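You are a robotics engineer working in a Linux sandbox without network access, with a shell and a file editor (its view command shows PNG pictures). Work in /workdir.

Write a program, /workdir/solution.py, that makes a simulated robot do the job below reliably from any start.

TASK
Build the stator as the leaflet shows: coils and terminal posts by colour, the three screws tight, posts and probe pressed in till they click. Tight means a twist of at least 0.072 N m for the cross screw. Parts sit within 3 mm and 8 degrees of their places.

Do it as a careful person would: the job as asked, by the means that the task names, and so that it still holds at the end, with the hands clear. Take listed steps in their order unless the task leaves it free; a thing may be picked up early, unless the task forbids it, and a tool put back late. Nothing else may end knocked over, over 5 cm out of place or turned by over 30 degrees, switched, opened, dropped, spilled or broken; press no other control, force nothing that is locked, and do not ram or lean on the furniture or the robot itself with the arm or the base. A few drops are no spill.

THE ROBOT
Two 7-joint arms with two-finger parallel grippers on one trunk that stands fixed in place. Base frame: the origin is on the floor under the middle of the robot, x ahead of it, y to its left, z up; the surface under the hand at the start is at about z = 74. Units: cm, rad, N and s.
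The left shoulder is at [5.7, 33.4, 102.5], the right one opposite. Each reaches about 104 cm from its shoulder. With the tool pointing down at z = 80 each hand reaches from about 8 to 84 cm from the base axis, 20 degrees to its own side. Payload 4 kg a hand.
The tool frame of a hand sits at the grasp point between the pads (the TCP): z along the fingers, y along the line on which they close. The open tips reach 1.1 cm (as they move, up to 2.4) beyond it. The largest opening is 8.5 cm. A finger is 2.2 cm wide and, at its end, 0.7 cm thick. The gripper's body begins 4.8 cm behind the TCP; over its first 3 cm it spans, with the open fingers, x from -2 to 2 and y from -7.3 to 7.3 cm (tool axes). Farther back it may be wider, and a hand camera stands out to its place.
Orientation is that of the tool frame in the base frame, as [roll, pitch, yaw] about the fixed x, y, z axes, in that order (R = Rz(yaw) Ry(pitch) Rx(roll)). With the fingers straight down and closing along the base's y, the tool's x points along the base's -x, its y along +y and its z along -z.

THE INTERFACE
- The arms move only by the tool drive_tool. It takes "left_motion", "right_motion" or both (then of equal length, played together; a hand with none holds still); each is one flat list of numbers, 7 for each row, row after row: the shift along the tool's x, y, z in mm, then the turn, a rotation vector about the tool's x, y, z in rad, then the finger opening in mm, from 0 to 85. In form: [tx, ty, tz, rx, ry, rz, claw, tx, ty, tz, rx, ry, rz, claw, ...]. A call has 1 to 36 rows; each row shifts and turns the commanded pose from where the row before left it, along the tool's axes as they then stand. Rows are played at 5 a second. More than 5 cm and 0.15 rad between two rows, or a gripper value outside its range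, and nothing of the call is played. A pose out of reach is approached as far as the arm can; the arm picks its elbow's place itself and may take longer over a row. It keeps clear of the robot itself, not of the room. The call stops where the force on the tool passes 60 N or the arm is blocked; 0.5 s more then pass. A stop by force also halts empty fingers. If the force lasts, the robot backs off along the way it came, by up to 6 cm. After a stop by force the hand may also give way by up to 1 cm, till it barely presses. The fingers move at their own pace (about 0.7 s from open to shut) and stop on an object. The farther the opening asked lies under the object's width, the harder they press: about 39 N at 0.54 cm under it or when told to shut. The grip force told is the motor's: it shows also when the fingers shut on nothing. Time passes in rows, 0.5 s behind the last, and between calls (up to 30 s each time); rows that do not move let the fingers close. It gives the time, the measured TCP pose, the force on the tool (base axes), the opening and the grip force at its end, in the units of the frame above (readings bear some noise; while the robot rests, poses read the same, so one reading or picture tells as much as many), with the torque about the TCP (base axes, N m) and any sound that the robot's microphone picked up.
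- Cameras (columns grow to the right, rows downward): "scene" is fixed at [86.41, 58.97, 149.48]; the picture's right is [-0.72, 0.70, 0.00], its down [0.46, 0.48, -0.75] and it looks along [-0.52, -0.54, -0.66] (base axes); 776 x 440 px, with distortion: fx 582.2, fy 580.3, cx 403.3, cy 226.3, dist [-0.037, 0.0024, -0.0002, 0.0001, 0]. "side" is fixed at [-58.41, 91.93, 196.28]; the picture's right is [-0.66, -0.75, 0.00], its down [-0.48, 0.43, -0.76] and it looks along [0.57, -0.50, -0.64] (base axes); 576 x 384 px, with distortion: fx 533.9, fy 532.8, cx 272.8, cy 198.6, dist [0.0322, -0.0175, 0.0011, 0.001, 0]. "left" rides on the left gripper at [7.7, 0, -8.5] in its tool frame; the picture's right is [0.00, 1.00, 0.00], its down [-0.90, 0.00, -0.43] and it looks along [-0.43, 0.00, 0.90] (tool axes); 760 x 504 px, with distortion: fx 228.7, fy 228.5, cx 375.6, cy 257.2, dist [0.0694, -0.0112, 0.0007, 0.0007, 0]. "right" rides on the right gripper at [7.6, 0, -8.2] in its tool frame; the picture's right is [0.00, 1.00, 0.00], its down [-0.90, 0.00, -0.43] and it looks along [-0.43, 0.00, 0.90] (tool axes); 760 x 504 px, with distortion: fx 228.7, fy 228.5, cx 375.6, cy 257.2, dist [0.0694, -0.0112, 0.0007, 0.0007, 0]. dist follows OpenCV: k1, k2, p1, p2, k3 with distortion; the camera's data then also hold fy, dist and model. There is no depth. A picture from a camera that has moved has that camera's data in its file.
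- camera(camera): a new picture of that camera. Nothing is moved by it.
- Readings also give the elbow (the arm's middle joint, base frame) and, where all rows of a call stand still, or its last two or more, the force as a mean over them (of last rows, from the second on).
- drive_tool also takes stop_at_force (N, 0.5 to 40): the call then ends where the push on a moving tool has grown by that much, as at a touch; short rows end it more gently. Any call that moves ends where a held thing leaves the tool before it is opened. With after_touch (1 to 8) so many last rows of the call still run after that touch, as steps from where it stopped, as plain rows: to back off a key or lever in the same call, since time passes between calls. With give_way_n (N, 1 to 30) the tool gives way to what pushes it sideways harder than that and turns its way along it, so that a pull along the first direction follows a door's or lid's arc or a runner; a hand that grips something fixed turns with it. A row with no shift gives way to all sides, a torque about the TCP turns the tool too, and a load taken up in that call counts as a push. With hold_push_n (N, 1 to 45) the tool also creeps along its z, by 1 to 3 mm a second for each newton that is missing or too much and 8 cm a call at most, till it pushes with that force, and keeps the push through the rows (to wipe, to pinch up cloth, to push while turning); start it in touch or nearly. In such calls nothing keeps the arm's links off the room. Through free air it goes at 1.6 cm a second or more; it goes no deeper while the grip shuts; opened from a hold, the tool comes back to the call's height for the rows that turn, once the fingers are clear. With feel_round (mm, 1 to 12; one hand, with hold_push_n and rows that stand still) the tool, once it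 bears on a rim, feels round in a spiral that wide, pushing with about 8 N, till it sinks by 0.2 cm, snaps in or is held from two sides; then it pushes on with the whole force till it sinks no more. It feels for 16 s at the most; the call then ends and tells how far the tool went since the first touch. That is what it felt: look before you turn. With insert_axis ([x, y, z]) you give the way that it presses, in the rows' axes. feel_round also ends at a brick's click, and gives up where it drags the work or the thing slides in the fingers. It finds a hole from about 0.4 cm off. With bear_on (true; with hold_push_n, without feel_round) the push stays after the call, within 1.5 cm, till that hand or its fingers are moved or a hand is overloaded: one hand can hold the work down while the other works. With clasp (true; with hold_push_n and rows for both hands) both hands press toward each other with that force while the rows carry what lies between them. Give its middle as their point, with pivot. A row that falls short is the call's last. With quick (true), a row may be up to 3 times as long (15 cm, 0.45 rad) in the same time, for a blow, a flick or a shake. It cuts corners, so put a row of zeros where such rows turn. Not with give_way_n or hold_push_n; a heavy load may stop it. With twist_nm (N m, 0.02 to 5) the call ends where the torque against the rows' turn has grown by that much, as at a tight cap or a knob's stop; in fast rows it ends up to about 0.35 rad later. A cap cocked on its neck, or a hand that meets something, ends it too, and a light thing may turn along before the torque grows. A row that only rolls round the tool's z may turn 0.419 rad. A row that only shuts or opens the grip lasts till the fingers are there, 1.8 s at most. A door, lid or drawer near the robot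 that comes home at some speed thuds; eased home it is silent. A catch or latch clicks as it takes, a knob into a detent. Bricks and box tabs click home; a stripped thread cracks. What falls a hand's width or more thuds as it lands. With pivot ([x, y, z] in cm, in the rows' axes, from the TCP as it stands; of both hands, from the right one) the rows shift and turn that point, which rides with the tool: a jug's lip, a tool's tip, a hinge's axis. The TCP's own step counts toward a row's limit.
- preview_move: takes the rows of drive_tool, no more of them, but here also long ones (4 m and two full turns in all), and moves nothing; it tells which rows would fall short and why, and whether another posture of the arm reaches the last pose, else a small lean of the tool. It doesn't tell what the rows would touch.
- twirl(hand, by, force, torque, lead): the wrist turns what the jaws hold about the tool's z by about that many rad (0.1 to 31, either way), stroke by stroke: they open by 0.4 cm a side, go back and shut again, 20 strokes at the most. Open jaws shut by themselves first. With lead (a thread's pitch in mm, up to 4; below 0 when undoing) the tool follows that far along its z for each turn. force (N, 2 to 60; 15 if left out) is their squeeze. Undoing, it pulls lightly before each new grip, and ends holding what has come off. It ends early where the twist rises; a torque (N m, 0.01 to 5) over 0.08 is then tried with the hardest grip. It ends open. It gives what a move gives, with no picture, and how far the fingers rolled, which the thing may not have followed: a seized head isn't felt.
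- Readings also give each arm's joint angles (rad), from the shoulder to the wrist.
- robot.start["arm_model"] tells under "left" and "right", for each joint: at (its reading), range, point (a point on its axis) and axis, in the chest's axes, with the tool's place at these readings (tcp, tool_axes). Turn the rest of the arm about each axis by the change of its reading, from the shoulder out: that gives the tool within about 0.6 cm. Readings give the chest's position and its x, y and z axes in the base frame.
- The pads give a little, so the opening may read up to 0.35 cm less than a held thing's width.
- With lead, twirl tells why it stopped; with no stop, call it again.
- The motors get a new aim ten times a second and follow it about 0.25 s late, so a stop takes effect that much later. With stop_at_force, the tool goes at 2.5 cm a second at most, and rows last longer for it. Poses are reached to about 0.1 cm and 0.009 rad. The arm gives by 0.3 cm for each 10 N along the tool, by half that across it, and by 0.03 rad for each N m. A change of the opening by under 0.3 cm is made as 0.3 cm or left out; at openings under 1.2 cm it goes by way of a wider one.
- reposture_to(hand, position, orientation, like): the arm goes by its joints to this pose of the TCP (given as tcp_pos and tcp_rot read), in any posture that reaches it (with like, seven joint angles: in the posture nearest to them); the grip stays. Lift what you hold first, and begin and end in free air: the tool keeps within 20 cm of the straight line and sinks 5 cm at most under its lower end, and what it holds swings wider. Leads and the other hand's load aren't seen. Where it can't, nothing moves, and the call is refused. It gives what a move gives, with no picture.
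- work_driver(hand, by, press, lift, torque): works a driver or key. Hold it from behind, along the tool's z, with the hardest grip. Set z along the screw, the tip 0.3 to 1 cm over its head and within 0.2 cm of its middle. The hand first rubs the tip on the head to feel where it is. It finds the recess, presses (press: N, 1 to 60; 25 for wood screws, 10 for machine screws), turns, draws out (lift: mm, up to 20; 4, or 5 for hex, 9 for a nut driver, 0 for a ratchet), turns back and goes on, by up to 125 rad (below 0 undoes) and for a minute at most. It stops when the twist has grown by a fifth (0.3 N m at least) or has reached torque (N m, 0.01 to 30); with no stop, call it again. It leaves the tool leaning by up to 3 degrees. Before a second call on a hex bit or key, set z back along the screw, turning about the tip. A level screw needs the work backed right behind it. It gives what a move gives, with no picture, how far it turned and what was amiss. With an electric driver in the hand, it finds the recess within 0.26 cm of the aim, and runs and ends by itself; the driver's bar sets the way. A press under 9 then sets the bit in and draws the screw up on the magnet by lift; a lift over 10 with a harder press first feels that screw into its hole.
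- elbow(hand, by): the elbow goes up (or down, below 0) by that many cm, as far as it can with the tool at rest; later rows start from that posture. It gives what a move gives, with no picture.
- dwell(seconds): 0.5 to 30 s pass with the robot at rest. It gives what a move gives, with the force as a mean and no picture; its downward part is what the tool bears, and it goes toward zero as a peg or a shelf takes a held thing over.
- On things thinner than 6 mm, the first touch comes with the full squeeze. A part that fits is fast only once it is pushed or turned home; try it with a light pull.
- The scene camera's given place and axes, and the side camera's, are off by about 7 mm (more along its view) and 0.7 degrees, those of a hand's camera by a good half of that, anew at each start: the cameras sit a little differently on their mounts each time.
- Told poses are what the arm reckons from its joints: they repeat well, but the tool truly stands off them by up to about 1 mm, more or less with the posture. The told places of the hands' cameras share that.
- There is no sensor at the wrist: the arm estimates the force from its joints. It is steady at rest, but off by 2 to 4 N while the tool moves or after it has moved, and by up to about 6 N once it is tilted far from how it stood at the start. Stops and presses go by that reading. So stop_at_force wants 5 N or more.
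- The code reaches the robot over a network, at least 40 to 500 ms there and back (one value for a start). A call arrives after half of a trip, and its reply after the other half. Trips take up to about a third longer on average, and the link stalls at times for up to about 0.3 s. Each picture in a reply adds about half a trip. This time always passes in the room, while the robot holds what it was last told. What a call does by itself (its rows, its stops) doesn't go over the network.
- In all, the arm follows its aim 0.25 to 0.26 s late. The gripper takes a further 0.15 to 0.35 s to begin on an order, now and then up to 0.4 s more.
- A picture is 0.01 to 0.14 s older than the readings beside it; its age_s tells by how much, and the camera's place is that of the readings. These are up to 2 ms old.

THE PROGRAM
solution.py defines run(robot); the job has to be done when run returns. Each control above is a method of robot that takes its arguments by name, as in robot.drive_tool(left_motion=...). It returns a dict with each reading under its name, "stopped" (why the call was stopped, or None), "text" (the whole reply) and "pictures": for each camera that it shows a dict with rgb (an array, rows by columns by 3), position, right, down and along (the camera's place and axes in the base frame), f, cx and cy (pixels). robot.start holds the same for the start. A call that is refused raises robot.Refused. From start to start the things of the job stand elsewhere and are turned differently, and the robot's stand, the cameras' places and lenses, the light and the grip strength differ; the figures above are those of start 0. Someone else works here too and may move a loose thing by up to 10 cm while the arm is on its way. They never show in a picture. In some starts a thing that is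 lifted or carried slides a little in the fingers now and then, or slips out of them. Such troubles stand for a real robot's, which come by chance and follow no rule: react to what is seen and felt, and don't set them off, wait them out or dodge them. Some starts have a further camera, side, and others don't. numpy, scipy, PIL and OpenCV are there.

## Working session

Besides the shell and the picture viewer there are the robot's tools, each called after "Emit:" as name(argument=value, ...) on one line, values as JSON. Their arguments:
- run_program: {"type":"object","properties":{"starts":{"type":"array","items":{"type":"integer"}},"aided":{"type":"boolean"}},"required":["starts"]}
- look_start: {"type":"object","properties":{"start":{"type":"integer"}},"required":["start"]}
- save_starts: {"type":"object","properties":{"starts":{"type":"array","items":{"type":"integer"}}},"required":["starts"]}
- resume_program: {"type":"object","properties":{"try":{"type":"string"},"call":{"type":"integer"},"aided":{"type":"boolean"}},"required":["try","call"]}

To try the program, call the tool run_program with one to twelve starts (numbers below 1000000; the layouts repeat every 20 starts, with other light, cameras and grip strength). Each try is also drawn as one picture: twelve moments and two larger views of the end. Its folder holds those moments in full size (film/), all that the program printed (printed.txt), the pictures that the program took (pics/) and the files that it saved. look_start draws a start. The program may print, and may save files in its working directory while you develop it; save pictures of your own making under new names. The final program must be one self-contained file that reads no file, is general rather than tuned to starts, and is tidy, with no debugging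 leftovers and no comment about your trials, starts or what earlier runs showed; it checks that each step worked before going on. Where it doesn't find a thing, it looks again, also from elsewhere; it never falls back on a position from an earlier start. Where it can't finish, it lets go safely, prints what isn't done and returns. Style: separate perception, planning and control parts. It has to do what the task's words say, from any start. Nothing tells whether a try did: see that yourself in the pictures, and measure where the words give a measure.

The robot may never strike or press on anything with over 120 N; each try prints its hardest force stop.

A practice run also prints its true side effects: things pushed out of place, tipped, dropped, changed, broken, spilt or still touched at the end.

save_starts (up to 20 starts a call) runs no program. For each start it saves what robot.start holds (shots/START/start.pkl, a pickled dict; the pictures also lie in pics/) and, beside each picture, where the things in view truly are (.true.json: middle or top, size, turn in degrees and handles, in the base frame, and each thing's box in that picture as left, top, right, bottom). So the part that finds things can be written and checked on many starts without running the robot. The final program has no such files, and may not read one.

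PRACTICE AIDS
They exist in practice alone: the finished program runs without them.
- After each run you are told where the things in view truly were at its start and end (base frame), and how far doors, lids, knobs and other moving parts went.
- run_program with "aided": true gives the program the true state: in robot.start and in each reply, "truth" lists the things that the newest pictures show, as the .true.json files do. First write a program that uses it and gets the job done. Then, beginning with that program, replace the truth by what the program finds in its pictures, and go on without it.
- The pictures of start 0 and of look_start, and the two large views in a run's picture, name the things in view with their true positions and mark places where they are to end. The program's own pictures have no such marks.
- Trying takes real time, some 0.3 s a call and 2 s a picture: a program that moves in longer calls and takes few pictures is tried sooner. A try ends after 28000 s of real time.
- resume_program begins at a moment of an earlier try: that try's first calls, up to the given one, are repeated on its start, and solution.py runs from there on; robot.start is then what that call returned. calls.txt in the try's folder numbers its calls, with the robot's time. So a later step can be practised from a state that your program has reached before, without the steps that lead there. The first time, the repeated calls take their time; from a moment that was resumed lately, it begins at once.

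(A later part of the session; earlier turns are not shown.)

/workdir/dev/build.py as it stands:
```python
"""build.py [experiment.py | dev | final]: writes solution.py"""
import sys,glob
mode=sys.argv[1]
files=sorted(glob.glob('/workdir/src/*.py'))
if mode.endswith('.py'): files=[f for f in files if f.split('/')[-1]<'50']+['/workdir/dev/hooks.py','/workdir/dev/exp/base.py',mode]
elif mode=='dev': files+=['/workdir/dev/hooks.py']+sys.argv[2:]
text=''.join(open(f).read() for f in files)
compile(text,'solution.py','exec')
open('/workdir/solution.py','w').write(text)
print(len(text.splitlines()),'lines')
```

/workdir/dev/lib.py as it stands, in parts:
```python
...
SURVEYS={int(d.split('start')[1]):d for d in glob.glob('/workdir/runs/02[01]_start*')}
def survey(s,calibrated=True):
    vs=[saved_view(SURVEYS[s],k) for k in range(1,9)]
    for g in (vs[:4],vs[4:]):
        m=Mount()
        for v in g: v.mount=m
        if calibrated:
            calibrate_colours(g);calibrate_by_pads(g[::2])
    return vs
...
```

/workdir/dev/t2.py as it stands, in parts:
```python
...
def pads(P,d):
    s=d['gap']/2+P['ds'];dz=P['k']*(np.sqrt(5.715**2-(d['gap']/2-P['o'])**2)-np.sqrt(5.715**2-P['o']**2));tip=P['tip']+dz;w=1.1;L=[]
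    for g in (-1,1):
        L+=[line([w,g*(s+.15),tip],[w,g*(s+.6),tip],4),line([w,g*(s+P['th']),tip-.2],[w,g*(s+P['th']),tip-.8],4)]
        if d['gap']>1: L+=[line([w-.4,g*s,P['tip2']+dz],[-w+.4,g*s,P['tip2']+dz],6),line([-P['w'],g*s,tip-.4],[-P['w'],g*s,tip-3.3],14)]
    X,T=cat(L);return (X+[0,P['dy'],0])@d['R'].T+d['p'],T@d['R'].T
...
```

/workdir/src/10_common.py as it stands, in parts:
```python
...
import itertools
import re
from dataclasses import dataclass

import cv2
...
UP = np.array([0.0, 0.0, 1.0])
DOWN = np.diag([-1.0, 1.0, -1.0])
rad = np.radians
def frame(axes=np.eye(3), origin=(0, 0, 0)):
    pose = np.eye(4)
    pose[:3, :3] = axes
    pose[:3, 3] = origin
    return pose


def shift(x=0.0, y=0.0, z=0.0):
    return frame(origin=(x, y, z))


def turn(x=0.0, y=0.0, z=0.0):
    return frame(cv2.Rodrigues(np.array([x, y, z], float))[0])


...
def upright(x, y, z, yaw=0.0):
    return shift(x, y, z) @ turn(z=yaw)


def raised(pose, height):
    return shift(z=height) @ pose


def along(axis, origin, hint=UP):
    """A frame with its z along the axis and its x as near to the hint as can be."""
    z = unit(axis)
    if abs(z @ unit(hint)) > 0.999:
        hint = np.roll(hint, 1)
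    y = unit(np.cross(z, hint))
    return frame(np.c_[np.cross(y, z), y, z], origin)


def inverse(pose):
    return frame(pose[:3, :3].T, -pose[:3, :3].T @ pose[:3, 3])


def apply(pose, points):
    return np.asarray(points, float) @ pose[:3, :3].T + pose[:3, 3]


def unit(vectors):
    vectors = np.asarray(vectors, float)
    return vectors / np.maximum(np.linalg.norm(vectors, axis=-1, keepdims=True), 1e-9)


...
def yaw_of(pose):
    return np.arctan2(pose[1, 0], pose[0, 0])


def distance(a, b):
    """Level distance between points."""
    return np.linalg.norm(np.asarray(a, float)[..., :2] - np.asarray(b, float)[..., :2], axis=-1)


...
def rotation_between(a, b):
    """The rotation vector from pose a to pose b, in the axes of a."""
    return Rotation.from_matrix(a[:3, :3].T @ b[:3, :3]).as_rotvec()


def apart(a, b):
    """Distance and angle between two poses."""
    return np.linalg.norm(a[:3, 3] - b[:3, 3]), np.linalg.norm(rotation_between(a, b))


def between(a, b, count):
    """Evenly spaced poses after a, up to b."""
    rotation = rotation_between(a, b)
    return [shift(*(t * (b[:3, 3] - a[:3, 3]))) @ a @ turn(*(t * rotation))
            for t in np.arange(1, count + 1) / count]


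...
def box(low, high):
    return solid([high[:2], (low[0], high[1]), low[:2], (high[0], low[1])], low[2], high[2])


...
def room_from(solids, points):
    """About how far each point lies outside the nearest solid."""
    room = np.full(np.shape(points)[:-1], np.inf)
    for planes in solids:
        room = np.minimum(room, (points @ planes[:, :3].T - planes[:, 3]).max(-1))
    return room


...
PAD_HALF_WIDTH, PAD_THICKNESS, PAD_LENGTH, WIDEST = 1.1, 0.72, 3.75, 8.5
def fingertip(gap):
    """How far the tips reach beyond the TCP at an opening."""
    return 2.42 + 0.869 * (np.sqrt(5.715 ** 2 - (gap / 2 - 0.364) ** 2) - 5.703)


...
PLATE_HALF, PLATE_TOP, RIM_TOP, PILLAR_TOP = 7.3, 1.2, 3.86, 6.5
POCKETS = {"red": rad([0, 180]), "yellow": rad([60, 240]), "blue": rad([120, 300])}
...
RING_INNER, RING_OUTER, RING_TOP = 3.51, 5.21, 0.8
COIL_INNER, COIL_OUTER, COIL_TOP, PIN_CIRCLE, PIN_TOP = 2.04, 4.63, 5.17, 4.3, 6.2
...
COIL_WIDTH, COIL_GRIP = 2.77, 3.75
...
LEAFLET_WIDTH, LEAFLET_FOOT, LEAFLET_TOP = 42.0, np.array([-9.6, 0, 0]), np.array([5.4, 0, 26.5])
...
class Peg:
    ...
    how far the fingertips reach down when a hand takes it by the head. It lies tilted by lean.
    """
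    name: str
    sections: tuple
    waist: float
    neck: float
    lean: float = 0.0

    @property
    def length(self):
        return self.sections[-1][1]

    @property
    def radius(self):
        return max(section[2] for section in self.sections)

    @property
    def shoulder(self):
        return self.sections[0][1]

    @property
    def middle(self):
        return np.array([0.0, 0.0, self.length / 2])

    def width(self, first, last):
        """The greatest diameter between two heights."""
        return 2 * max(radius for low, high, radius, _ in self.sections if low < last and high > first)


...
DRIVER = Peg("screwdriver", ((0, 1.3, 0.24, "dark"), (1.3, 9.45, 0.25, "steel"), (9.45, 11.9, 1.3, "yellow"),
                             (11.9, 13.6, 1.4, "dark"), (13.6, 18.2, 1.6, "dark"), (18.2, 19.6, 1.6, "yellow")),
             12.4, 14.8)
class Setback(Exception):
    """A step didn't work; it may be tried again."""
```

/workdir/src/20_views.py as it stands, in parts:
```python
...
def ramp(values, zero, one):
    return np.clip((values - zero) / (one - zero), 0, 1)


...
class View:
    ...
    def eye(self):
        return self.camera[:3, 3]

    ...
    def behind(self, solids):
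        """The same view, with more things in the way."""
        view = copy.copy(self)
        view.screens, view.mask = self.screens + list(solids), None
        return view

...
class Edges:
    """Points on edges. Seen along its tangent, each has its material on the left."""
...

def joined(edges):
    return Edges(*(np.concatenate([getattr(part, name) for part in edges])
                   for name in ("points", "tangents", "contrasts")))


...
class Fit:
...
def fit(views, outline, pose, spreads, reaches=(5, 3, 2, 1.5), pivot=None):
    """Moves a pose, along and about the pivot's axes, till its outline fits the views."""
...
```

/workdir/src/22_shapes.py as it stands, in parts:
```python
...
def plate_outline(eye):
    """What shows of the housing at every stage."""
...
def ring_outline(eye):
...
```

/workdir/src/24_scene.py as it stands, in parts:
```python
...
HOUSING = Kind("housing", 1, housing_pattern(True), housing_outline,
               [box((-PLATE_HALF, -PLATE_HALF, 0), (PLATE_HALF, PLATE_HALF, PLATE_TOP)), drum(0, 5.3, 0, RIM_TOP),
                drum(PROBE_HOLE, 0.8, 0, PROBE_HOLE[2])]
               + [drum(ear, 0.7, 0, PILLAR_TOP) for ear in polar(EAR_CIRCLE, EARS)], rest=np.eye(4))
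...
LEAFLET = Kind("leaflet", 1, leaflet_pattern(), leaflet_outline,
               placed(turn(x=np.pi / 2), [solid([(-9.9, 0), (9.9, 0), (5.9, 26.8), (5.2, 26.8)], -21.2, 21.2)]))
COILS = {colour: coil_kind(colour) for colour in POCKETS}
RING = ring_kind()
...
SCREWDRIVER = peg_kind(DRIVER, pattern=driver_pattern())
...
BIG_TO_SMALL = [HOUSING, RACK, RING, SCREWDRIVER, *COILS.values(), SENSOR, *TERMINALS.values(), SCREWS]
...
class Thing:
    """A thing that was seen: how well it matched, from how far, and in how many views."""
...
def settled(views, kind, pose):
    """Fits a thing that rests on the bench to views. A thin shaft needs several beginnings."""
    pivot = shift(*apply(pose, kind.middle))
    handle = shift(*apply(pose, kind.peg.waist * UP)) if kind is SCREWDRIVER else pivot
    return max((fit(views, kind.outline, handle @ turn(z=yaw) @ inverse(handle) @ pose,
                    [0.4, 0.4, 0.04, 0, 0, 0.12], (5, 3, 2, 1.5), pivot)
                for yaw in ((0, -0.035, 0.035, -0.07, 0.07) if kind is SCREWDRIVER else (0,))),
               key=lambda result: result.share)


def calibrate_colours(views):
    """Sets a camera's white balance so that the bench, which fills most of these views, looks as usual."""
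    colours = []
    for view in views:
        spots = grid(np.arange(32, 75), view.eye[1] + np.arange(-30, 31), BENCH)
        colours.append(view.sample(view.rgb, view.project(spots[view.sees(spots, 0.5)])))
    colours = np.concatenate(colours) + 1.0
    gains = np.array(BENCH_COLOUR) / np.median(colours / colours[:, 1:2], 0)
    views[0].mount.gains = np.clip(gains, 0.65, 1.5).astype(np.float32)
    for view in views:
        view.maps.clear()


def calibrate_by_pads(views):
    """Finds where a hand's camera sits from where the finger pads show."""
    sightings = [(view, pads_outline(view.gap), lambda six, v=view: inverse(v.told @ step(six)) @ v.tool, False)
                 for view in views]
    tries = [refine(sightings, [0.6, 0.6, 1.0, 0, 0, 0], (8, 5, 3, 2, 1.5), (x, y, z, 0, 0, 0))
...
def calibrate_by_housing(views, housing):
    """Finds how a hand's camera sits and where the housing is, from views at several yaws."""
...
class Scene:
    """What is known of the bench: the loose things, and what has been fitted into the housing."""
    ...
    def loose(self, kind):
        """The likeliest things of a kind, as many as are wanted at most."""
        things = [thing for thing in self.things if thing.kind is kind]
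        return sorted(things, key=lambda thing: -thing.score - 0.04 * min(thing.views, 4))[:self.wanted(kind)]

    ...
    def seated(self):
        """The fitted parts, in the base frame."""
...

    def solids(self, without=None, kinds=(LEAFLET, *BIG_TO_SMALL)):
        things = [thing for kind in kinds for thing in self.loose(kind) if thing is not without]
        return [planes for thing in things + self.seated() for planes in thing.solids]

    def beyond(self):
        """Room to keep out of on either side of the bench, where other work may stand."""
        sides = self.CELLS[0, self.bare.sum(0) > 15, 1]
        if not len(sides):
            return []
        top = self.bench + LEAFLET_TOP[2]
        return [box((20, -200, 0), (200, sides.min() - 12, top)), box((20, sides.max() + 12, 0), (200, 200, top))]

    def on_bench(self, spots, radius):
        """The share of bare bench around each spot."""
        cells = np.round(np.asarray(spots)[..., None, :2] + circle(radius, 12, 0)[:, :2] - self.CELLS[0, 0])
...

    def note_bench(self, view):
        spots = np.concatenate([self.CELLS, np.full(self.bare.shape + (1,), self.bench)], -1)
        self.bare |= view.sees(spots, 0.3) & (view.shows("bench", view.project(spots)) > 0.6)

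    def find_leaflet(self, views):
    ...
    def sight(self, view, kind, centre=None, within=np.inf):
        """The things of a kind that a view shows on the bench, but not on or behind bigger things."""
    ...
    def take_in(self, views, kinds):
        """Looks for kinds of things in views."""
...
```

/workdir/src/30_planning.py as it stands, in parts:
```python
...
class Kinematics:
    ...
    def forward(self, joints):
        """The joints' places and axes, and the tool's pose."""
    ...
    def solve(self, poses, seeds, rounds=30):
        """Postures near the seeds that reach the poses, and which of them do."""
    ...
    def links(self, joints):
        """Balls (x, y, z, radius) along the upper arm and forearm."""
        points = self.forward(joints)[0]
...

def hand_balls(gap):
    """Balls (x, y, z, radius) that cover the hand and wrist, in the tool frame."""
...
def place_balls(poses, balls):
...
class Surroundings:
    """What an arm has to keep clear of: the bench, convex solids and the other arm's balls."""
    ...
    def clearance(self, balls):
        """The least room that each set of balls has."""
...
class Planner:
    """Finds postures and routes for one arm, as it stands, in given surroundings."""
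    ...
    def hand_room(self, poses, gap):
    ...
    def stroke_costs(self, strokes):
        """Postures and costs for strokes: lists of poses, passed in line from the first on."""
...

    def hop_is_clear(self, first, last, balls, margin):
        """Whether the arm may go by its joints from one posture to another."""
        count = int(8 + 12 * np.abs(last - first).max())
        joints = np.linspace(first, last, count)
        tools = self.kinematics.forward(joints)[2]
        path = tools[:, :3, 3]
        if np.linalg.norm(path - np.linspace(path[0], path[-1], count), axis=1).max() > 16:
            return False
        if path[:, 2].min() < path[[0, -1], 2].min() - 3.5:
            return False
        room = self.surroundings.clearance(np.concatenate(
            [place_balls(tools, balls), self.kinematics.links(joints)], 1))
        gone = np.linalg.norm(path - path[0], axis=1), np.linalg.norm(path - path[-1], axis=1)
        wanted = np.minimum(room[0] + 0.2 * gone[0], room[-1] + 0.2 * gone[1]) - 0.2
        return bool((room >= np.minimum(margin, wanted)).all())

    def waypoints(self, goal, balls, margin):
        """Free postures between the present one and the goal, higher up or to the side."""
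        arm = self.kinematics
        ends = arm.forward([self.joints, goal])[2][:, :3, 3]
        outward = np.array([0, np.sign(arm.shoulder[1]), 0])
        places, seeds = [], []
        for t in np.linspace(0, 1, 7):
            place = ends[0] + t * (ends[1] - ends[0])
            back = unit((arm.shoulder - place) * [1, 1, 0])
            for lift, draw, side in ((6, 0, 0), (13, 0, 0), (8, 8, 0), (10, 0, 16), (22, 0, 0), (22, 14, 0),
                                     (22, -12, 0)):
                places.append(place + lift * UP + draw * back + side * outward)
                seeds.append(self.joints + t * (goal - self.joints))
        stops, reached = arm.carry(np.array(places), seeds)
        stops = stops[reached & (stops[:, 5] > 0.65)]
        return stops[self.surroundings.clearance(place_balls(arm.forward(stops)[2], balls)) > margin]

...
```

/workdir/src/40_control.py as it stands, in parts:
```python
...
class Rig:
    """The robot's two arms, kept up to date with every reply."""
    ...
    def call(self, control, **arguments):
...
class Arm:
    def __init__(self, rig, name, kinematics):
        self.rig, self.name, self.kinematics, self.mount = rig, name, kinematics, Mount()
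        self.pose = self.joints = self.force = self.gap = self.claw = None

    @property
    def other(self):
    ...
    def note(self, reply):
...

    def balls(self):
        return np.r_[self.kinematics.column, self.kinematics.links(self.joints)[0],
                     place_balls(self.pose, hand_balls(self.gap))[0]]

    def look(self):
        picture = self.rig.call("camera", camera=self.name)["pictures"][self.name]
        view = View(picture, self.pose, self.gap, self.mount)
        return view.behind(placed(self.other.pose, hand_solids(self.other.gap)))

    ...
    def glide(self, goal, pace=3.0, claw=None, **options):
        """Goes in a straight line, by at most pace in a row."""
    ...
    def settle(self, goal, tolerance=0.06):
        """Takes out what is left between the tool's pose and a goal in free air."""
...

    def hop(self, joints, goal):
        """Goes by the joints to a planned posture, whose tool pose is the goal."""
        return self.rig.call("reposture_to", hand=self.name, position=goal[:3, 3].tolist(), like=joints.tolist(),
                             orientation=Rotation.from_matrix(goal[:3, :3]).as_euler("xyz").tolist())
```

```bash
cd /workdir; python - <<'E'
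p='/workdir/src/10_common.py';s=open(p).read()
s=s.replace('''def along(axis, origin, hint=UP):''','''def about(pivot, motion):
    """A motion carried out around a point."""
    return shift(*pivot) @ motion @ shift(*-np.asarray(pivot))


def leaned(pose, pivot, toward, angle):
    """The pose tipped about a pivot, so that what is above the pivot comes nearer to a point."""
    return about(pivot, turn(*(angle * unit(np.cross(UP, toward - pivot))))) @ pose


def along(axis, origin, hint=UP):''')
s=s.replace("import re\n","import re\nimport warnings\n")
open(p,'w').write(s)

p='/workdir/src/24_scene.py';s=open(p).read()
old=s[s.index("    pivot = shift(*apply(pose, kind.middle))\n    handle"):s.index("def calibrate_colours")]
new='''    pivot = shift(*apply(pose, kind.middle))
    poses = [pose]
    if kind is SCREWDRIVER:
        poses += [about(apply(pose, DRIVER.waist * UP), turn(z=yaw)) @ pose for yaw in rad([-4, -2, 2, 4])]
    return best_of(fit(views, kind.outline, first, [0.4, 0.4, 0.04, 0, 0, 0.12], pivot=pivot) for first in poses)


def best_of(fits):
    return max(fits, key=lambda result: result.share)


def in_fingers(views, kind, tool, pose, play):
    """Fits a held part, given and found in the tool frame. It may have slid or tipped between the pads."""
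    grip = tool @ shift(z=fingertip(views[0].gap) - 0.5)
    firm = fit(views, kind.outline, tool @ pose, play, (3, 2, 1.5), grip)
    if firm.share < 0.75:
        slid = best_of(fit(views, kind.outline, grip @ shift(x, 0, z) @ turn(y=tip) @ inverse(grip) @ tool @ pose,
                           [0.3, 0.04, 0.3, 0.015, 0.1, 0.015], (6, 4, 3, 2, 1.5), grip)
                       for x, z, tip in ((0, 0, 0), (0.4, 0, 0), (-0.4, 0, 0), (0, 0.5, 0), (0, 0, 0.15), (0, 0, -0.15)))
        if slid.share > firm.share + 0.12:
            firm = slid
    return Fit(inverse(tool) @ firm.pose, firm.share, firm.sureness)


'''
s=s.replace(old,new)
s=s.replace('''    def solids(self, without=None, kinds=(LEAFLET, *BIG_TO_SMALL)):
        things = [thing for kind in kinds for thing in self.loose(kind) if thing is not without]
        return [planes for thing in things + self.seated() for planes in thing.solids]

    def beyond(self):
        """Room to keep out of on either side of the bench, where other work may stand."""
        sides = self.CELLS[0, self.bare.sum(0) > 15, 1]
        if not len(sides):
            return []
        top = self.bench + LEAFLET_TOP[2]
''','''    def solids(self, without=None, kinds=(LEAFLET, *BIG_TO_SMALL)):
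        """The room that things take; the fitted parts go with the housing."""
        things = [thing for kind in kinds for thing in self.loose(kind) if thing is not without]
        if any(thing.kind is HOUSING for thing in things):
            things += self.seated()
        return [planes for thing in things for planes in thing.solids]

    def unseen(self):
        """Room to keep out of: at first all of the bench, later either side, where other work may stand."""
        sides = self.CELLS[0, self.bare.sum(0) > 15, 1]
        top = self.bench + LEAFLET_TOP[2]
        if not len(sides):
            return [box((20, -200, 0), (200, 200, top))]
''')
s=s.replace('''    def note_bench(self, view):''','''    def free_spots(self, radius):
        """Places on the bench with bare room around them."""
        spots = self.CELLS[::2, ::2][self.bare[::2, ::2]]
        spots = np.c_[spots, np.full(len(spots), self.bench)]
        spots = spots[(self.on_bench(spots, radius + 1) > 0.8) & (self.on_bench(spots, radius / 2) > 0.8)]
        return spots[room_from(self.solids(), spots + 0.3 * UP) > radius]

    def note_bench(self, view):''')
s+='''
    def check(self, view, thing):
        """Finds a thing again in a close view; it may have been moved. Forgets it if it isn't there."""
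        rivals = [other.middle for other in self.loose(thing.kind) if other is not thing]
        found = [new for new in self.sight(view, thing.kind, thing.middle, 15)
                 if all(distance(new.middle, rival) > 1.5 for rival in rivals)]
        if not found:
            self.things.remove(thing)
            return False
        best = max(found, key=lambda new: new.score - 0.01 * distance(new.middle, thing.middle))
        thing.pose, thing.score, thing.range, thing.views = best.pose, best.score, best.range, 4
        self.things = [other for other in self.things if other is thing or other.kind is not thing.kind
                       or distance(other.middle, thing.middle) > 1.5]
        return True

    def check_housing(self, view):
        """Corrects the housing's pose by a close view, and tells whether it showed as expected."""
        outline, hidden = self.stator()
        result = fit([view.behind(hidden)], outline, self.housing.pose, [0.3, 0.3, 0.06, 0, 0, 0.03])
        if result.share > 0.45:
            self.housing.pose = result.pose
        return result.share > 0.45

    def stator(self):
        """The outline of the housing as far as it is built, and the solids that hide parts of it."""
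        rings = [part.pose for part in self.fitted if part.kind is RING]
        hidden = [planes for part in self.seated() if part.kind is not RING for planes in part.solids]
        if not rings:
            return housing_outline, hidden
        return lambda eye: joined([plate_outline(eye), ring_outline(apply(inverse(rings[0]), eye)).moved(rings[0])]), hidden
'''
open(p,'w').write(s)

p='/workdir/src/20_views.py';s=open(p).read()
s=s.replace('''

def joined(edges):''','''
    def moved(self, pose):
        return Edges(apply(pose, self.points), self.tangents @ pose[:3, :3].T, self.contrasts)


def joined(edges):''')
open(p,'w').write(s)

p='/workdir/src/30_planning.py';s=open(p).read()
old=s[s.index("    def hop_is_clear("):s.index("    def waypoints(")]
new='''    def descents(self, tools, gaps, height):
        """Postures at a height above tool poses, and what it costs to go down from there."""
        room = np.array([self.hand_room(tool, gap)[0] for tool, gap in zip(tools, gaps)])
        postures, costs = np.tile(self.joints, (len(tools), 1)), np.full(len(tools), np.inf)
        free = np.flatnonzero(room > 0.03)
        postures[free], costs[free] = self.stroke_costs([[raised(tools[k], height), tools[k]] for k in free])
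        return postures, costs + 0.8 * ramp(room, 1.2, 0)

    def way_is_clear(self, joints, tools, balls, margin):
        """Whether a way keeps its margin, or at least as much room as there is at its ends."""
        room = self.surroundings.clearance(np.concatenate(
            [place_balls(tools, balls), self.kinematics.links(joints)], 1))
        gone = [np.linalg.norm(tools[:, :3, 3] - end[:3, 3], axis=1) for end in tools[[0, -1]]]
        wanted = np.minimum(room[0] + 0.2 * gone[0], room[-1] + 0.2 * gone[1]) - 0.2
        return bool((room >= np.minimum(margin, wanted)).all())

    def hop_is_clear(self, first, last, balls, margin):
        """Whether the arm may go by its joints from one posture to another."""
        count = int(8 + 12 * np.abs(last - first).max())
        joints = np.linspace(first, last, count)
        tools = self.kinematics.forward(joints)[2]
        path = tools[:, :3, 3]
        return (np.linalg.norm(path - np.linspace(path[0], path[-1], count), axis=1).max() < 16
                and path[:, 2].min() > path[[0, -1], 2].min() - 3.5
                and self.way_is_clear(joints, tools, balls, margin))

    def glide_end(self, first, last, balls, margin=1.5):
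        """The posture in which a straight move of the tool ends, or None if it can't be made."""
        length, angle = apart(first, last)
        tools, joints = [first] + between(first, last, int(max(length / 2.5, angle / 0.15)) + 1), [self.joints]
        for tool in tools[1:]:
            posture, reached = self.kinematics.solve(tool, joints[-1], 8)
            if not reached[0]:
                return None
            joints.append(posture[0])
        return joints[-1] if self.way_is_clear(np.array(joints), np.array(tools), balls, margin) else None

'''
s=s.replace(old,new)
open(p,'w').write(s)

p='/workdir/src/40_control.py';s=open(p).read()
s=s.replace('''        self.pose = self.joints = self.force = self.gap = self.claw = None
''','''        self.pose = self.joints = self.force = self.gap = self.claw = None
        self.load = None
''')
old=s[s.index("    def balls(self):"):s.index("    def look(self):")]
new='''    @property
    def held(self):
        """The load, whose own pose is kept in the tool frame, in the base frame."""
        return Thing(self.load.kind, self.pose @ self.load.pose)

    def tool_for(self, pose):
        """The tool's pose that brings the load to a pose."""
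        return pose @ inverse(self.load.pose)

    def cover(self):
        """Balls that cover the hand and its load, in the tool frame."""
        loads = [place_balls(self.load.pose, self.load.kind.balls)[0]] if self.load else []
        return np.concatenate([hand_balls(self.gap)] + loads)

    def balls(self):
        return np.r_[self.kinematics.column, self.kinematics.links(self.joints)[0],
                     place_balls(self.pose, self.cover())[0]]

'''
s=s.replace(old,new)
old=s[s.index("    def hop(self"):]
new='''    def hop(self, joints, goal):
        """Goes by the joints to a planned posture, whose tool pose is the goal."""
        with warnings.catch_warnings():
            warnings.simplefilter("ignore")
            angles = Rotation.from_matrix(goal[:3, :3]).as_euler("xyz")
        return self.rig.call("reposture_to", hand=self.name, position=goal[:3, 3].tolist(),
                             orientation=angles.tolist(), like=joints.tolist())


class Mover:
    """Takes the arms about the bench without touching anything."""

    def __init__(self, rig, scene):
        self.rig, self.scene = rig, scene

    def planner(self, arm, without=None, alone=True):
        """Alone, it plans as if the other arm had made way."""
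        balls = arm.other.kinematics.column if alone else arm.other.balls()
        solids = self.scene.solids(without) + self.scene.unseen()
        return Planner(arm.kinematics, arm.joints, Surroundings(self.scene.bench, solids, balls))

    def park(self, arm):
        pose = shift(34, 47 * np.sign(arm.kinematics.shoulder[1]), 105) @ frame(DOWN)
        if distance(arm.pose[:3, 3], pose[:3, 3]) > 5:
            poses = [pose @ turn(z=yaw) for yaw in np.arange(8) * np.pi / 4]
            postures, costs = self.planner(arm).postures(poses)
            self.travel(arm, poses[np.argmin(costs)], postures[np.argmin(costs)])

    def send(self, arm, pose, posture=None):
        """Travels once the other arm has made way."""
        self.park(arm.other)
        self.travel(arm, pose, posture)

    def travel(self, arm, pose, posture=None):
        """Goes to a pose, straight where that is near and clear, else by the joints."""
        barred = []
        for _ in range(8):
            planner = self.planner(arm, alone=False)
            if posture is None:
                postures, costs = planner.postures([pose])
                if not np.isfinite(costs[0]):
                    break
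                posture = postures[0]
            near = apart(arm.pose, pose)[0] < 12 and np.abs(posture - arm.joints).max() < 0.5
            route = planner.route(posture, arm.cover(), barred)
            if (near or route is None) and planner.glide_end(arm.pose, pose, arm.cover()) is not None:
                return self.unhindered(arm.glide(pose))
            if route is None:
                route = planner.route(posture, arm.cover(), barred, 1.0)
            if route is None:
                break
            try:
                for joints, goal in zip(route, [*arm.kinematics.forward(route)[2][:-1], pose]):
                    hop = arm.joints, joints
                    self.unhindered(arm.hop(joints, goal))
                return None
            except self.rig.robot.Refused:
                barred.append(hop)
        raise Setback(f"the {arm.name} arm finds no way")

    @staticmethod
    def unhindered(reply):
        if reply["stopped"]:
            raise Setback("a move was stopped: " + reply["stopped"])
'''
s=s.replace(old,new)
open(p,'w').write(s)
E
cat > src/32_tasks.py <<'E'


@dataclass
class Grasp:
    """The tool's pose in a part's frame once shut on it, the part's width there, and the opening before."""
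    tool: np.ndarray
    width: float
    opening: float
    cost: float = 0.0


def radial_grasps(angle, inner, outer, tips):
    """Grasps from above across a curved part, between two radii."""
    width = outer - inner
    return [Grasp(turn(z=angle) @ upright(inner + width / 2, 0, tips + fingertip(width), yaw) @ frame(DOWN),
                  width, width + 1.1) for yaw in (-np.pi / 2, np.pi / 2)]


COIL_GRASPS = radial_grasps(0, COIL_OUTER - COIL_WIDTH, COIL_OUTER, COIL_GRIP)
RING_GRASPS = [grasp for angle in rad([0, 68, 112, 180, 235, 305])
               for grasp in radial_grasps(angle, np.sqrt(RING_INNER ** 2 - PAD_HALF_WIDTH ** 2), RING_OUTER, 0.15)]


@dataclass
class Transfer:
    """A way to take a thing to one of several goals with one arm, and the postures above both ends."""
    cost: float
    arm: object
    thing: Thing
    grasp: Grasp
    first: np.ndarray
    goal: int
    last: np.ndarray


def plan_transfer(arm, picker, placer, thing, grasps, goals, hover):
    """The best transfer by an arm, given its planners for both ends, or None."""
    firsts, costs = picker.descents([thing.pose @ grasp.tool for grasp in grasps],
                                    [grasp.opening for grasp in grasps], hover)
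    pairs = list(itertools.product(np.flatnonzero(np.isfinite(costs)), range(len(goals))))
    lasts, further = placer.descents([goals[j] @ grasps[k].tool for k, j in pairs],
                                     [grasps[k].width + 0.5 for k, _ in pairs], hover)
    return cheapest(Transfer(costs[k] + grasps[k].cost + more + 0.04 * np.abs(last - firsts[k]).sum(),
                             arm, thing, grasps[k], firsts[k], j, last)
                    for (k, j), last, more in zip(pairs, lasts, further))


def cheapest(plans):
    return min((plan for plan in plans if plan and np.isfinite(plan.cost)), key=lambda plan: plan.cost, default=None)


def viewpoints(planner, target, depth, count=12):
    """For each of so many yaws, the best (cost, pose, posture) to look down on a point from."""
    leans = np.array([0, 0.25, 0.5])
    poses = [leaned(upright(*target, yaw) @ frame(DOWN) @ shift(-4, 0, -depth), target, planner.kinematics.shoulder,
                    lean) for yaw in np.arange(count) * 2 * np.pi / count for lean in leans]
    postures, costs = planner.postures(poses)
    costs = np.where(planner.hand_room(poses, 4.0) > 2.5, costs, np.inf).reshape(count, -1) + 2 * leans
    chosen = np.arange(count) * len(leans) + costs.argmin(1)
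    return [(costs.flat[k], poses[k], postures[k]) for k in chosen]


def views_all_round(planner, target, depth):
    """Up to three viewpoints whose yaws differ widely, in the order of least turning."""
    points = viewpoints(planner, target, depth)
    triples = [[point for point in (points[(first + k * apart_by) % 12] for k in range(3)) if np.isfinite(point[0])]
               for first in range(12) for apart_by in (3, 4)]

    def cost(triple):
        rolls = [posture[6] for _, _, posture in triple]
        return sum(point[0] - 3 for point in triple) + 0.05 * (max(rolls, default=0) - min(rolls, default=0))

    return sorted(min(triples, key=cost), key=lambda point: -point[2][6] * np.sign(planner.joints[6]))
E
cat > src/50_job.py <<'E'


# ======================================================================================
# The job
# ======================================================================================

SURVEY = ((38, 12), (62, 12), (62, 42), (36, 45))
HOVER = 8.0


class Job:
    def __init__(self, robot):
        self.rig, self.scene = Rig(robot), Scene()
        self.mover = Mover(self.rig, self.scene)

    # ---- Looking ----

    def survey(self):
        """Looks over the bench with both hands' cameras and calibrates them."""
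        views = []
        for arm in self.rig.arms:
            arm.glide(raised(arm.pose, max(105 - arm.pose[2, 3], 0)), claw=2.0)
        for arm, side in zip(self.rig.arms, (1, -1)):
            for x, y in SURVEY:
                self.mover.send(arm, shift(x, side * y, 105) @ frame(DOWN))
                views.append(arm.look())
            calibrate_colours(views[-4:])
            calibrate_by_pads(views[-4::2])
        self.scene.find_leaflet(views)
        self.scene.take_in(views, BIG_TO_SMALL)
        housing = self.find(HOUSING)[0]
        for arm in self.rig.arms[::-1]:
            views = []
            for _, pose, posture in views_all_round(self.mover.planner(arm), housing.middle + 4 * UP, 12):
                self.mover.send(arm, pose, posture)
                views.append(arm.look())
            housing.pose = calibrate_by_housing(views, housing.pose)
            note("calibrated", arm.name, arm.mount.error, housing.pose[:3, 3], np.degrees(yaw_of(housing.pose)), len(views))
        self.scene.bench = housing.pose[2, 3]

    def find(self, kind):
        things = self.scene.loose(kind)
        if not things:
            raise Setback(f"no {kind.name} is to be seen")
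        return things

    # ---- Picking and placing ----

    def plan(self, things, grasps, goals, into=None):
        """The best transfer of one of some things to one of some goals, by either arm."""
        return cheapest(plan_transfer(arm, self.mover.planner(arm, thing), self.mover.planner(arm, into or thing),
                                      thing, grasps, goals, HOVER) for arm in self.rig.arms for thing in things)

    def pick(self, arm, thing, grasp, posture):
        """Takes a thing up. Gives False, with the hand empty, if it isn't where it was planned to be."""
        planned = thing.pose @ grasp.tool
        arm.grip(grasp.opening)
        self.mover.send(arm, raised(planned, HOVER), posture)
        if not self.scene.check(arm.look(), thing):
            return False
        tool = thing.pose @ grasp.tool
        length, angle = apart(planned, tool)
        note("pick", thing.kind.name, arm.name, thing.middle, round(thing.score, 2), np.round([length, angle], 2))
        if length > 2 or angle > 0.3:
            return False
        arm.glide(raised(tool, HOVER - 1))
        if arm.glide(tool, 1.0, stop_at_force=9)["stopped"]:
            arm.glide(raised(tool, HOVER))
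            raise Setback(f"the fingers met something beside the {thing.kind.name}")
        arm.settle(tool)
        offset = (inverse(tool) @ arm.pose)[:3, 3]
        gap = arm.grip(grasp.width - 0.8)
        note("gripped", gap, offset, arm.force)
        if abs(gap + 0.1 - grasp.width) > 0.3:
            arm.grip(grasp.opening)
            arm.glide(raised(tool, HOVER))
            raise Setback(f"the {thing.kind.name} wasn't gripped properly")
        self.scene.things.remove(thing)
        arm.load = Thing(thing.kind, shift(-offset[0], 0, -offset[2]) @ inverse(grasp.tool))
        self.scene.carried.append(arm.load)
        arm.glide(raised(arm.pose, HOVER), 2.0)
        return True

    def let_go(self, arm, opening):
        load, held = arm.load, arm.held
        arm.grip(opening)
        arm.load = None
        self.scene.carried.remove(load)
        return held

    def put_down(self, arm, pose, posture=None):
        """Sets the load down on the bench."""
        tool = arm.tool_for(pose)
        self.mover.send(arm, raised(tool, HOVER), posture)
        arm.glide(raised(tool, 1.5), 2.0)
        arm.glide(tool, 0.4, stop_at_force=6)
        self.scene.things.append(Thing(self.let_go(arm, arm.gap + 1.0).kind, pose, views=4))
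        arm.glide(raised(tool, HOVER))

    def bring(self, kind, grasps, seats):
        """Gets a part and holds it above one of its seats, by way of the bench if one arm can't reach both."""
        for _ in range(6):
            things, housing = self.find(kind), self.scene.housing
            plan = self.plan(things, grasps, [housing.pose @ seat for seat in seats], housing)
            spots = None if plan else self.relay_spots(things[0])
            plan = plan or self.plan(things, grasps, spots)
            if not plan:
                raise Setback(f"the {kind.name} is out of reach")
            if not self.pick(plan.arm, plan.thing, plan.grasp, plan.first):
                continue
            if spots:
                self.put_down(plan.arm, spots[plan.goal], plan.last)
                continue
            self.mover.send(plan.arm, raised(plan.arm.tool_for(housing.pose @ seats[plan.goal]), HOVER), plan.last)
            return plan.arm, seats[plan.goal]
        raise Setback(f"the {kind.name} couldn't be picked up")

    def relay_spots(self, thing):
        """Poses for a thing on free bench where both arms reach well."""
        spots = self.scene.free_spots(thing.kind.pattern.size + 1.5)
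        reach = np.max([distance(spots, arm.kinematics.shoulder) for arm in self.rig.arms], 0)
        return [shift(*(spot - thing.middle) * [1, 1, 0]) @ thing.pose for spot in spots[np.argsort(np.abs(reach - 52))[:4]]]

    # ---- Coils and ring ----

    def set_in(self, arm, seat, bias):
        """Lowers the load from above its seat into it and lets go."""
        kind = arm.load.kind
        view = arm.look()
        held = in_fingers([view], kind, view.tool, arm.load.pose, [0.12, 0.05, 0.05, 0.01, 0.02, 0.01])
        d = inverse(arm.load.pose) @ held.pose
        old = self.scene.housing.pose
        ok = self.scene.check_housing(view.behind(arm.held.solids))
        note("in hand", held.share, apply(held.pose, kind.middle) - arm.load.middle, rotation_between(arm.load.pose, held.pose) * 57.3, "housing", ok, (self.scene.housing.pose - old)[:3, 3])
        arm.load.pose = held.pose
        tool = arm.tool_for(self.scene.housing.pose @ seat @ bias)
        arm.glide(raised(tool, HOVER - 1))
        arm.settle(raised(tool, HOVER - 1))
        reply = arm.glide(raised(tool, -0.3), 0.6, stop_at_force=8)
        note("lowered", (arm.pose - tool)[:3, 3], arm.force)
        self.let_go(arm, arm.gap + 0.5)
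        note("let go", arm.gap, arm.force)
        arm.glide(raised(tool, HOVER), 2.0)
        view = arm.look()
        self.scene.check_housing(view)
        result = fit([view], kind.outline, self.scene.housing.pose @ seat, [0.3, 0.3, 0.3, 0.03, 0.03, 0.05], pivot=shift(*apply(self.scene.housing.pose @ seat, kind.middle)))
        d = inverse(self.scene.housing.pose @ seat) @ result.pose
        note("seated", result.share, apply(d, kind.middle) - kind.middle, rotation_between(np.eye(4), d) * 57.3)
        self.scene.fitted.append(Thing(kind, seat))

    def fit_coil(self, colour):
        seats = [upright(0, 0, PLATE_TOP, angle) for angle in POCKETS[colour]]
        seats = [seat for seat in seats if not any(np.allclose(seat, part.pose) for part in self.scene.fitted)]
        self.set_in(*self.bring(COILS[colour], COIL_GRASPS, seats), shift(x=-0.1))

    def fit_ring(self):
        self.set_in(*self.bring(RING, RING_GRASPS, [shift(z=PILLAR_TOP)]), np.eye(4))


def run(robot):
    job = Job(robot)
    job.survey()
    for colour in POCKETS:
        for _ in range(2):
            job.fit_coil(colour)
    job.fit_ring()
E
python dev/build.py dev
```

```text
1803 lines
```

Emit:
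run_program(starts=[0,3,16])

```text
start 0: the program ran to its end; ended at 348 s after 165 calls; force stops 0; side effects: none; picture: runs/022_start0/film.png
truly, at the start (base frame, cm): stator housing middle [41.1, 1.2, 77.3], turned -26.0 degrees; red stator coil middle [33.6, 17.3, 77.1], turned 15.0 degrees; yellow stator coil middle [57.7, 25.6, 77.1], turned -81.0 degrees; blue stator coil middle [33.5, 44.4, 77.1], turned 132.0 degrees; red stator coil middle [48.4, 30.8, 77.1], turned 9.0 degrees; yellow stator coil middle [42.5, 20.5, 77.1], turned -7.0 degrees; blue stator coil middle [33.8, 27.3, 77.1], turned 22.0 degrees; connection ring middle [32.1, -24.6, 74.9], turned -97.0 degrees; cross screw middle [39.9, -12.3, 74.3], turned 153.0 degrees; cross screw middle [61.2, -3.8, 74.3], turned -24.0 degrees; cross screw middle [59.2, -7.5, 74.4], turned 104.0 degrees; red terminal post middle [53.0, -31.6, 76.1], turned -90.0 degrees; yellow terminal post middle [53.0, -35.2, 76.1], turned -90.0 degrees; blue terminal post middle [56.1, -16.5, 74.7], turned 87.0 degrees; temperature probe middle [57.9, -25.8, 74.7], turned 16.0 degrees; leaflet middle [77.1, -10.8, 87.3], turned -82.0 degrees
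truly, at the end (base frame, cm): stator housing middle [41.1, 1.2, 77.3], turned -26.0 degrees; red stator coil middle [38.2, 2.7, 78.4], turned 152.0 degrees; yellow stator coil middle [38.4, -0.5, 78.4], turned -146.0 degrees; blue stator coil middle [41.2, -2.0, 78.4], turned -86.0 degrees; red stator coil middle [43.9, -0.2, 78.4], turned -26.0 degrees; yellow stator coil middle [43.8, 3.0, 78.4], turned 34.0 degrees; blue stator coil middle [40.9, 4.4, 78.4], turned 94.0 degrees; connection ring middle [40.7, 0.5, 81.5], turned -27.0 degrees; cross screw middle [39.9, -12.3, 74.3], turned 153.0 degrees; cross screw middle [61.2, -3.8, 74.3], turned -24.0 degrees; cross screw middle [59.2, -7.5, 74.4], turned 104.0 degrees; red terminal post middle [53.0, -31.6, 76.1], turned -90.0 degrees; yellow terminal post middle [53.0, -35.2, 76.1], turned -90.0 degrees; blue terminal post middle [56.1, -16.5, 74.7], turned 87.0 degrees; temperature probe middle [57.9, -25.8, 74.7], turned 16.0 degrees; cross screwdriver middle [35.6, -41.2, 75.5], turned -16.0 degrees

start 3: the program crashed; ended at 189 s after 65 calls; force stops 0; side effects: none; picture: runs/022_start3/film.png
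truly, at the start (base frame, cm): stator housing middle [42.0, -9.0, 77.3], turned -144.0 degrees; red stator coil middle [37.7, 6.1, 77.1], turned -89.0 degrees; yellow stator coil middle [51.1, 12.2, 77.1], turned 91.0 degrees; blue stator coil middle [39.3, 29.0, 77.1], turned 16.0 degrees; red stator coil middle [53.0, 37.6, 77.1], turned -47.0 degrees; yellow stator coil middle [61.9, -0.8, 77.1], turned 97.0 degrees; blue stator coil middle [39.4, 14.3, 77.1], turned -110.0 degrees; connection ring middle [39.8, -28.0, 74.9], turned 166.0 degrees; cross screw middle [61.6, -9.0, 74.3], turned 47.0 degrees; cross screw middle [66.2, -25.2, 74.3], turned 9.0 degrees; cross screw middle [70.3, -25.1, 74.4], turned -124.0 degrees; red terminal post middle [78.3, -25.3, 74.7], turned -142.0 degrees; yellow terminal post middle [60.6, -46.1, 74.7], turned -52.0 degrees; blue terminal post middle [71.1, -19.9, 74.7], turned -54.0 degrees; temperature probe middle [52.5, -56.9, 74.7], turned -120.0 degrees; cross screwdriver middle [43.1, -42.0, 75.5], turned 5.0 degrees
truly, at the end (base frame, cm): stator housing middle [42.0, -9.0, 77.3], turned -144.0 degrees; red stator coil middle [39.4, -11.0, 78.4], turned -143.0 degrees; yellow stator coil middle [51.1, 12.2, 77.1], turned 91.0 degrees; blue stator coil middle [39.3, 29.0, 77.1], turned 16.0 degrees; red stator coil middle [64.8, 4.8, 75.4], turned 57.0 degrees; yellow stator coil middle [61.9, -0.8, 77.1], turned 97.0 degrees; blue stator coil middle [39.4, 14.3, 77.1], turned -110.0 degrees; connection ring middle [39.8, -28.0, 74.9], turned 166.0 degrees; cross screw middle [66.2, -25.2, 74.3], turned 9.0 degrees; cross screw middle [70.3, -25.1, 74.4], turned -124.0 degrees; red terminal post middle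 [78.3, -25.3, 74.7], turned -142.0 degrees; yellow terminal post middle [60.6, -46.1, 74.7], turned -52.0 degrees; blue terminal post middle [71.1, -19.9, 74.7], turned -54.0 degrees; temperature probe middle [52.5, -56.9, 74.7], turned -120.0 degrees; cross screwdriver middle [43.1, -42.0, 75.5], turned 5.0 degrees; leaflet middle [80.5, 5.2, 87.3], turned -94.0 degrees
Traceback (most recent call last):
  File "solution.py", line 1769, in run
    job.fit_coil(colour)
    ~~~~~~~~~~~~^^^^^^^^
  File "solution.py", line 1758, in fit_coil
    self.set_in(*self.bring(COILS[colour], COIL_GRASPS, seats), shift(x=-0.1))
                 ~~~~~~~~~~^^^^^^^^^^^^^^^^^^^^^^^^^^^^^^^^^^^
  File "solution.py", line 1718, in bring
    self.mover.send(plan.arm, raised(plan.arm.tool_for(housing.pose @ seats[plan.goal]), HOVER), plan.last)
    ~~~~~~~~~~~~~~~^^^^^^^^^^^^^^^^^^^^^^^^^^^^^^^^^^^^^^^^^^^^^^^^^^^^^^^^^^^^^^^^^^^^^^^^^^^^^^^^^^^^^^^^
  File "solution.py", line 1572, in send
    self.travel(arm, pose, posture)
    ~~~~~~~~~~~^^^^^^^^^^^^^^^^^^^^
  File "solution.py", line 1595, in travel
    self.unhindered(arm.hop(joints, goal))
    ~~~~~~~~~~~~~~~^^^^^^^^^^^^^^^^^^^^^^^
  File "solution.py", line 1604, in unhindered
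    raise Setback("a move was stopped: " + reply["stopped"])
<run_path>.Setback: a move was stopped: stopped (left hand): the held thing left the tool; the commanded pose is now the measured one

start 16: the program crashed; ended at 157 s after 47 calls; force stops 0; side effects: none; picture: runs/022_start16/film.png
truly, at the start (base frame, cm): stator housing middle [67.6, -3.0, 77.3], turned -69.0 degrees; red stator coil middle [48.9, 2.6, 77.1], turned 75.0 degrees; yellow stator coil middle [50.0, 26.3, 77.1], turned -164.0 degrees; blue stator coil middle [58.9, 36.0, 77.1], turned 87.0 degrees; red stator coil middle [69.3, 32.6, 77.1], turned -166.0 degrees; yellow stator coil middle [58.5, 13.7, 77.1], turned 46.0 degrees; blue stator coil middle [43.4, 27.4, 77.1], turned -158.0 degrees; connection ring middle [47.7, -20.2, 74.9], turned 168.0 degrees; cross screw middle [53.8, -3.2, 74.3], turned -140.0 degrees; cross screw middle [60.4, -18.1, 74.3], turned -122.0 degrees; cross screw middle [63.0, -25.0, 74.3], turned 115.0 degrees; red terminal post middle [62.0, -32.8, 74.7], turned -160.0 degrees; yellow terminal post middle [57.5, -31.9, 74.7], turned -80.0 degrees; blue terminal post middle [76.8, -29.2, 74.7], turned -160.0 degrees; temperature probe middle [57.7, -25.4, 74.7], turned -180.0 degrees; cross screwdriver middle [50.4, -41.0, 75.5], turned -14.0 degrees
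truly, at the end (base frame, cm): stator housing middle [67.6, -3.0, 77.3], turned -69.0 degrees; red stator coil middle [48.9, 2.6, 77.1], turned 75.0 degrees; yellow stator coil middle [50.0, 26.3, 77.1], turned -164.0 degrees; blue stator coil middle [58.9, 36.0, 77.1], turned 87.0 degrees; red stator coil middle [68.9, 39.2, 75.5], turned -148.0 degrees; yellow stator coil middle [58.5, 13.7, 77.1], turned 46.0 degrees; blue stator coil middle [43.4, 27.4, 77.1], turned -158.0 degrees; connection ring middle [47.7, -20.2, 74.9], turned 168.0 degrees; cross screw middle [53.8, -3.2, 74.3], turned -140.0 degrees; cross screw middle [60.4, -18.1, 74.3], turned -122.0 degrees; cross screw middle [63.0, -25.0, 74.3], turned 115.0 degrees; red terminal post middle [62.0, -32.8, 74.7], turned -160.0 degrees; yellow terminal post middle [57.5, -31.9, 74.7], turned -80.0 degrees; blue terminal post middle [76.8, -29.2, 74.7], turned -160.0 degrees; temperature probe middle [57.7, -25.4, 74.7], turned -180.0 degrees; cross screwdriver middle [50.4, -41.0, 75.5], turned -14.0 degrees
Traceback (most recent call last):
  File "solution.py", line 1769, in run
    job.fit_coil(colour)
    ~~~~~~~~~~~~^^^^^^^^
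  File "solution.py", line 1758, in fit_coil
    self.set_in(*self.bring(COILS[colour], COIL_GRASPS, seats), shift(x=-0.1))
                 ~~~~~~~~~~^^^^^^^^^^^^^^^^^^^^^^^^^^^^^^^^^^^
  File "solution.py", line 1718, in bring
    self.mover.send(plan.arm, raised(plan.arm.tool_for(housing.pose @ seats[plan.goal]), HOVER), plan.last)
    ~~~~~~~~~~~~~~~^^^^^^^^^^^^^^^^^^^^^^^^^^^^^^^^^^^^^^^^^^^^^^^^^^^^^^^^^^^^^^^^^^^^^^^^^^^^^^^^^^^^^^^^
  File "solution.py", line 1572, in send
    self.travel(arm, pose, posture)
    ~~~~~~~~~~~^^^^^^^^^^^^^^^^^^^^
  File "solution.py", line 1595, in travel
    self.unhindered(arm.hop(joints, goal))
    ~~~~~~~~~~~~~~~^^^^^^^^^^^^^^^^^^^^^^^
  File "solution.py", line 1604, in unhindered
    raise Setback("a move was stopped: " + reply["stopped"])
<run_path>.Setback: a move was stopped: stopped (left hand): the held thing left the tool; the commanded pose is now the measured one
```

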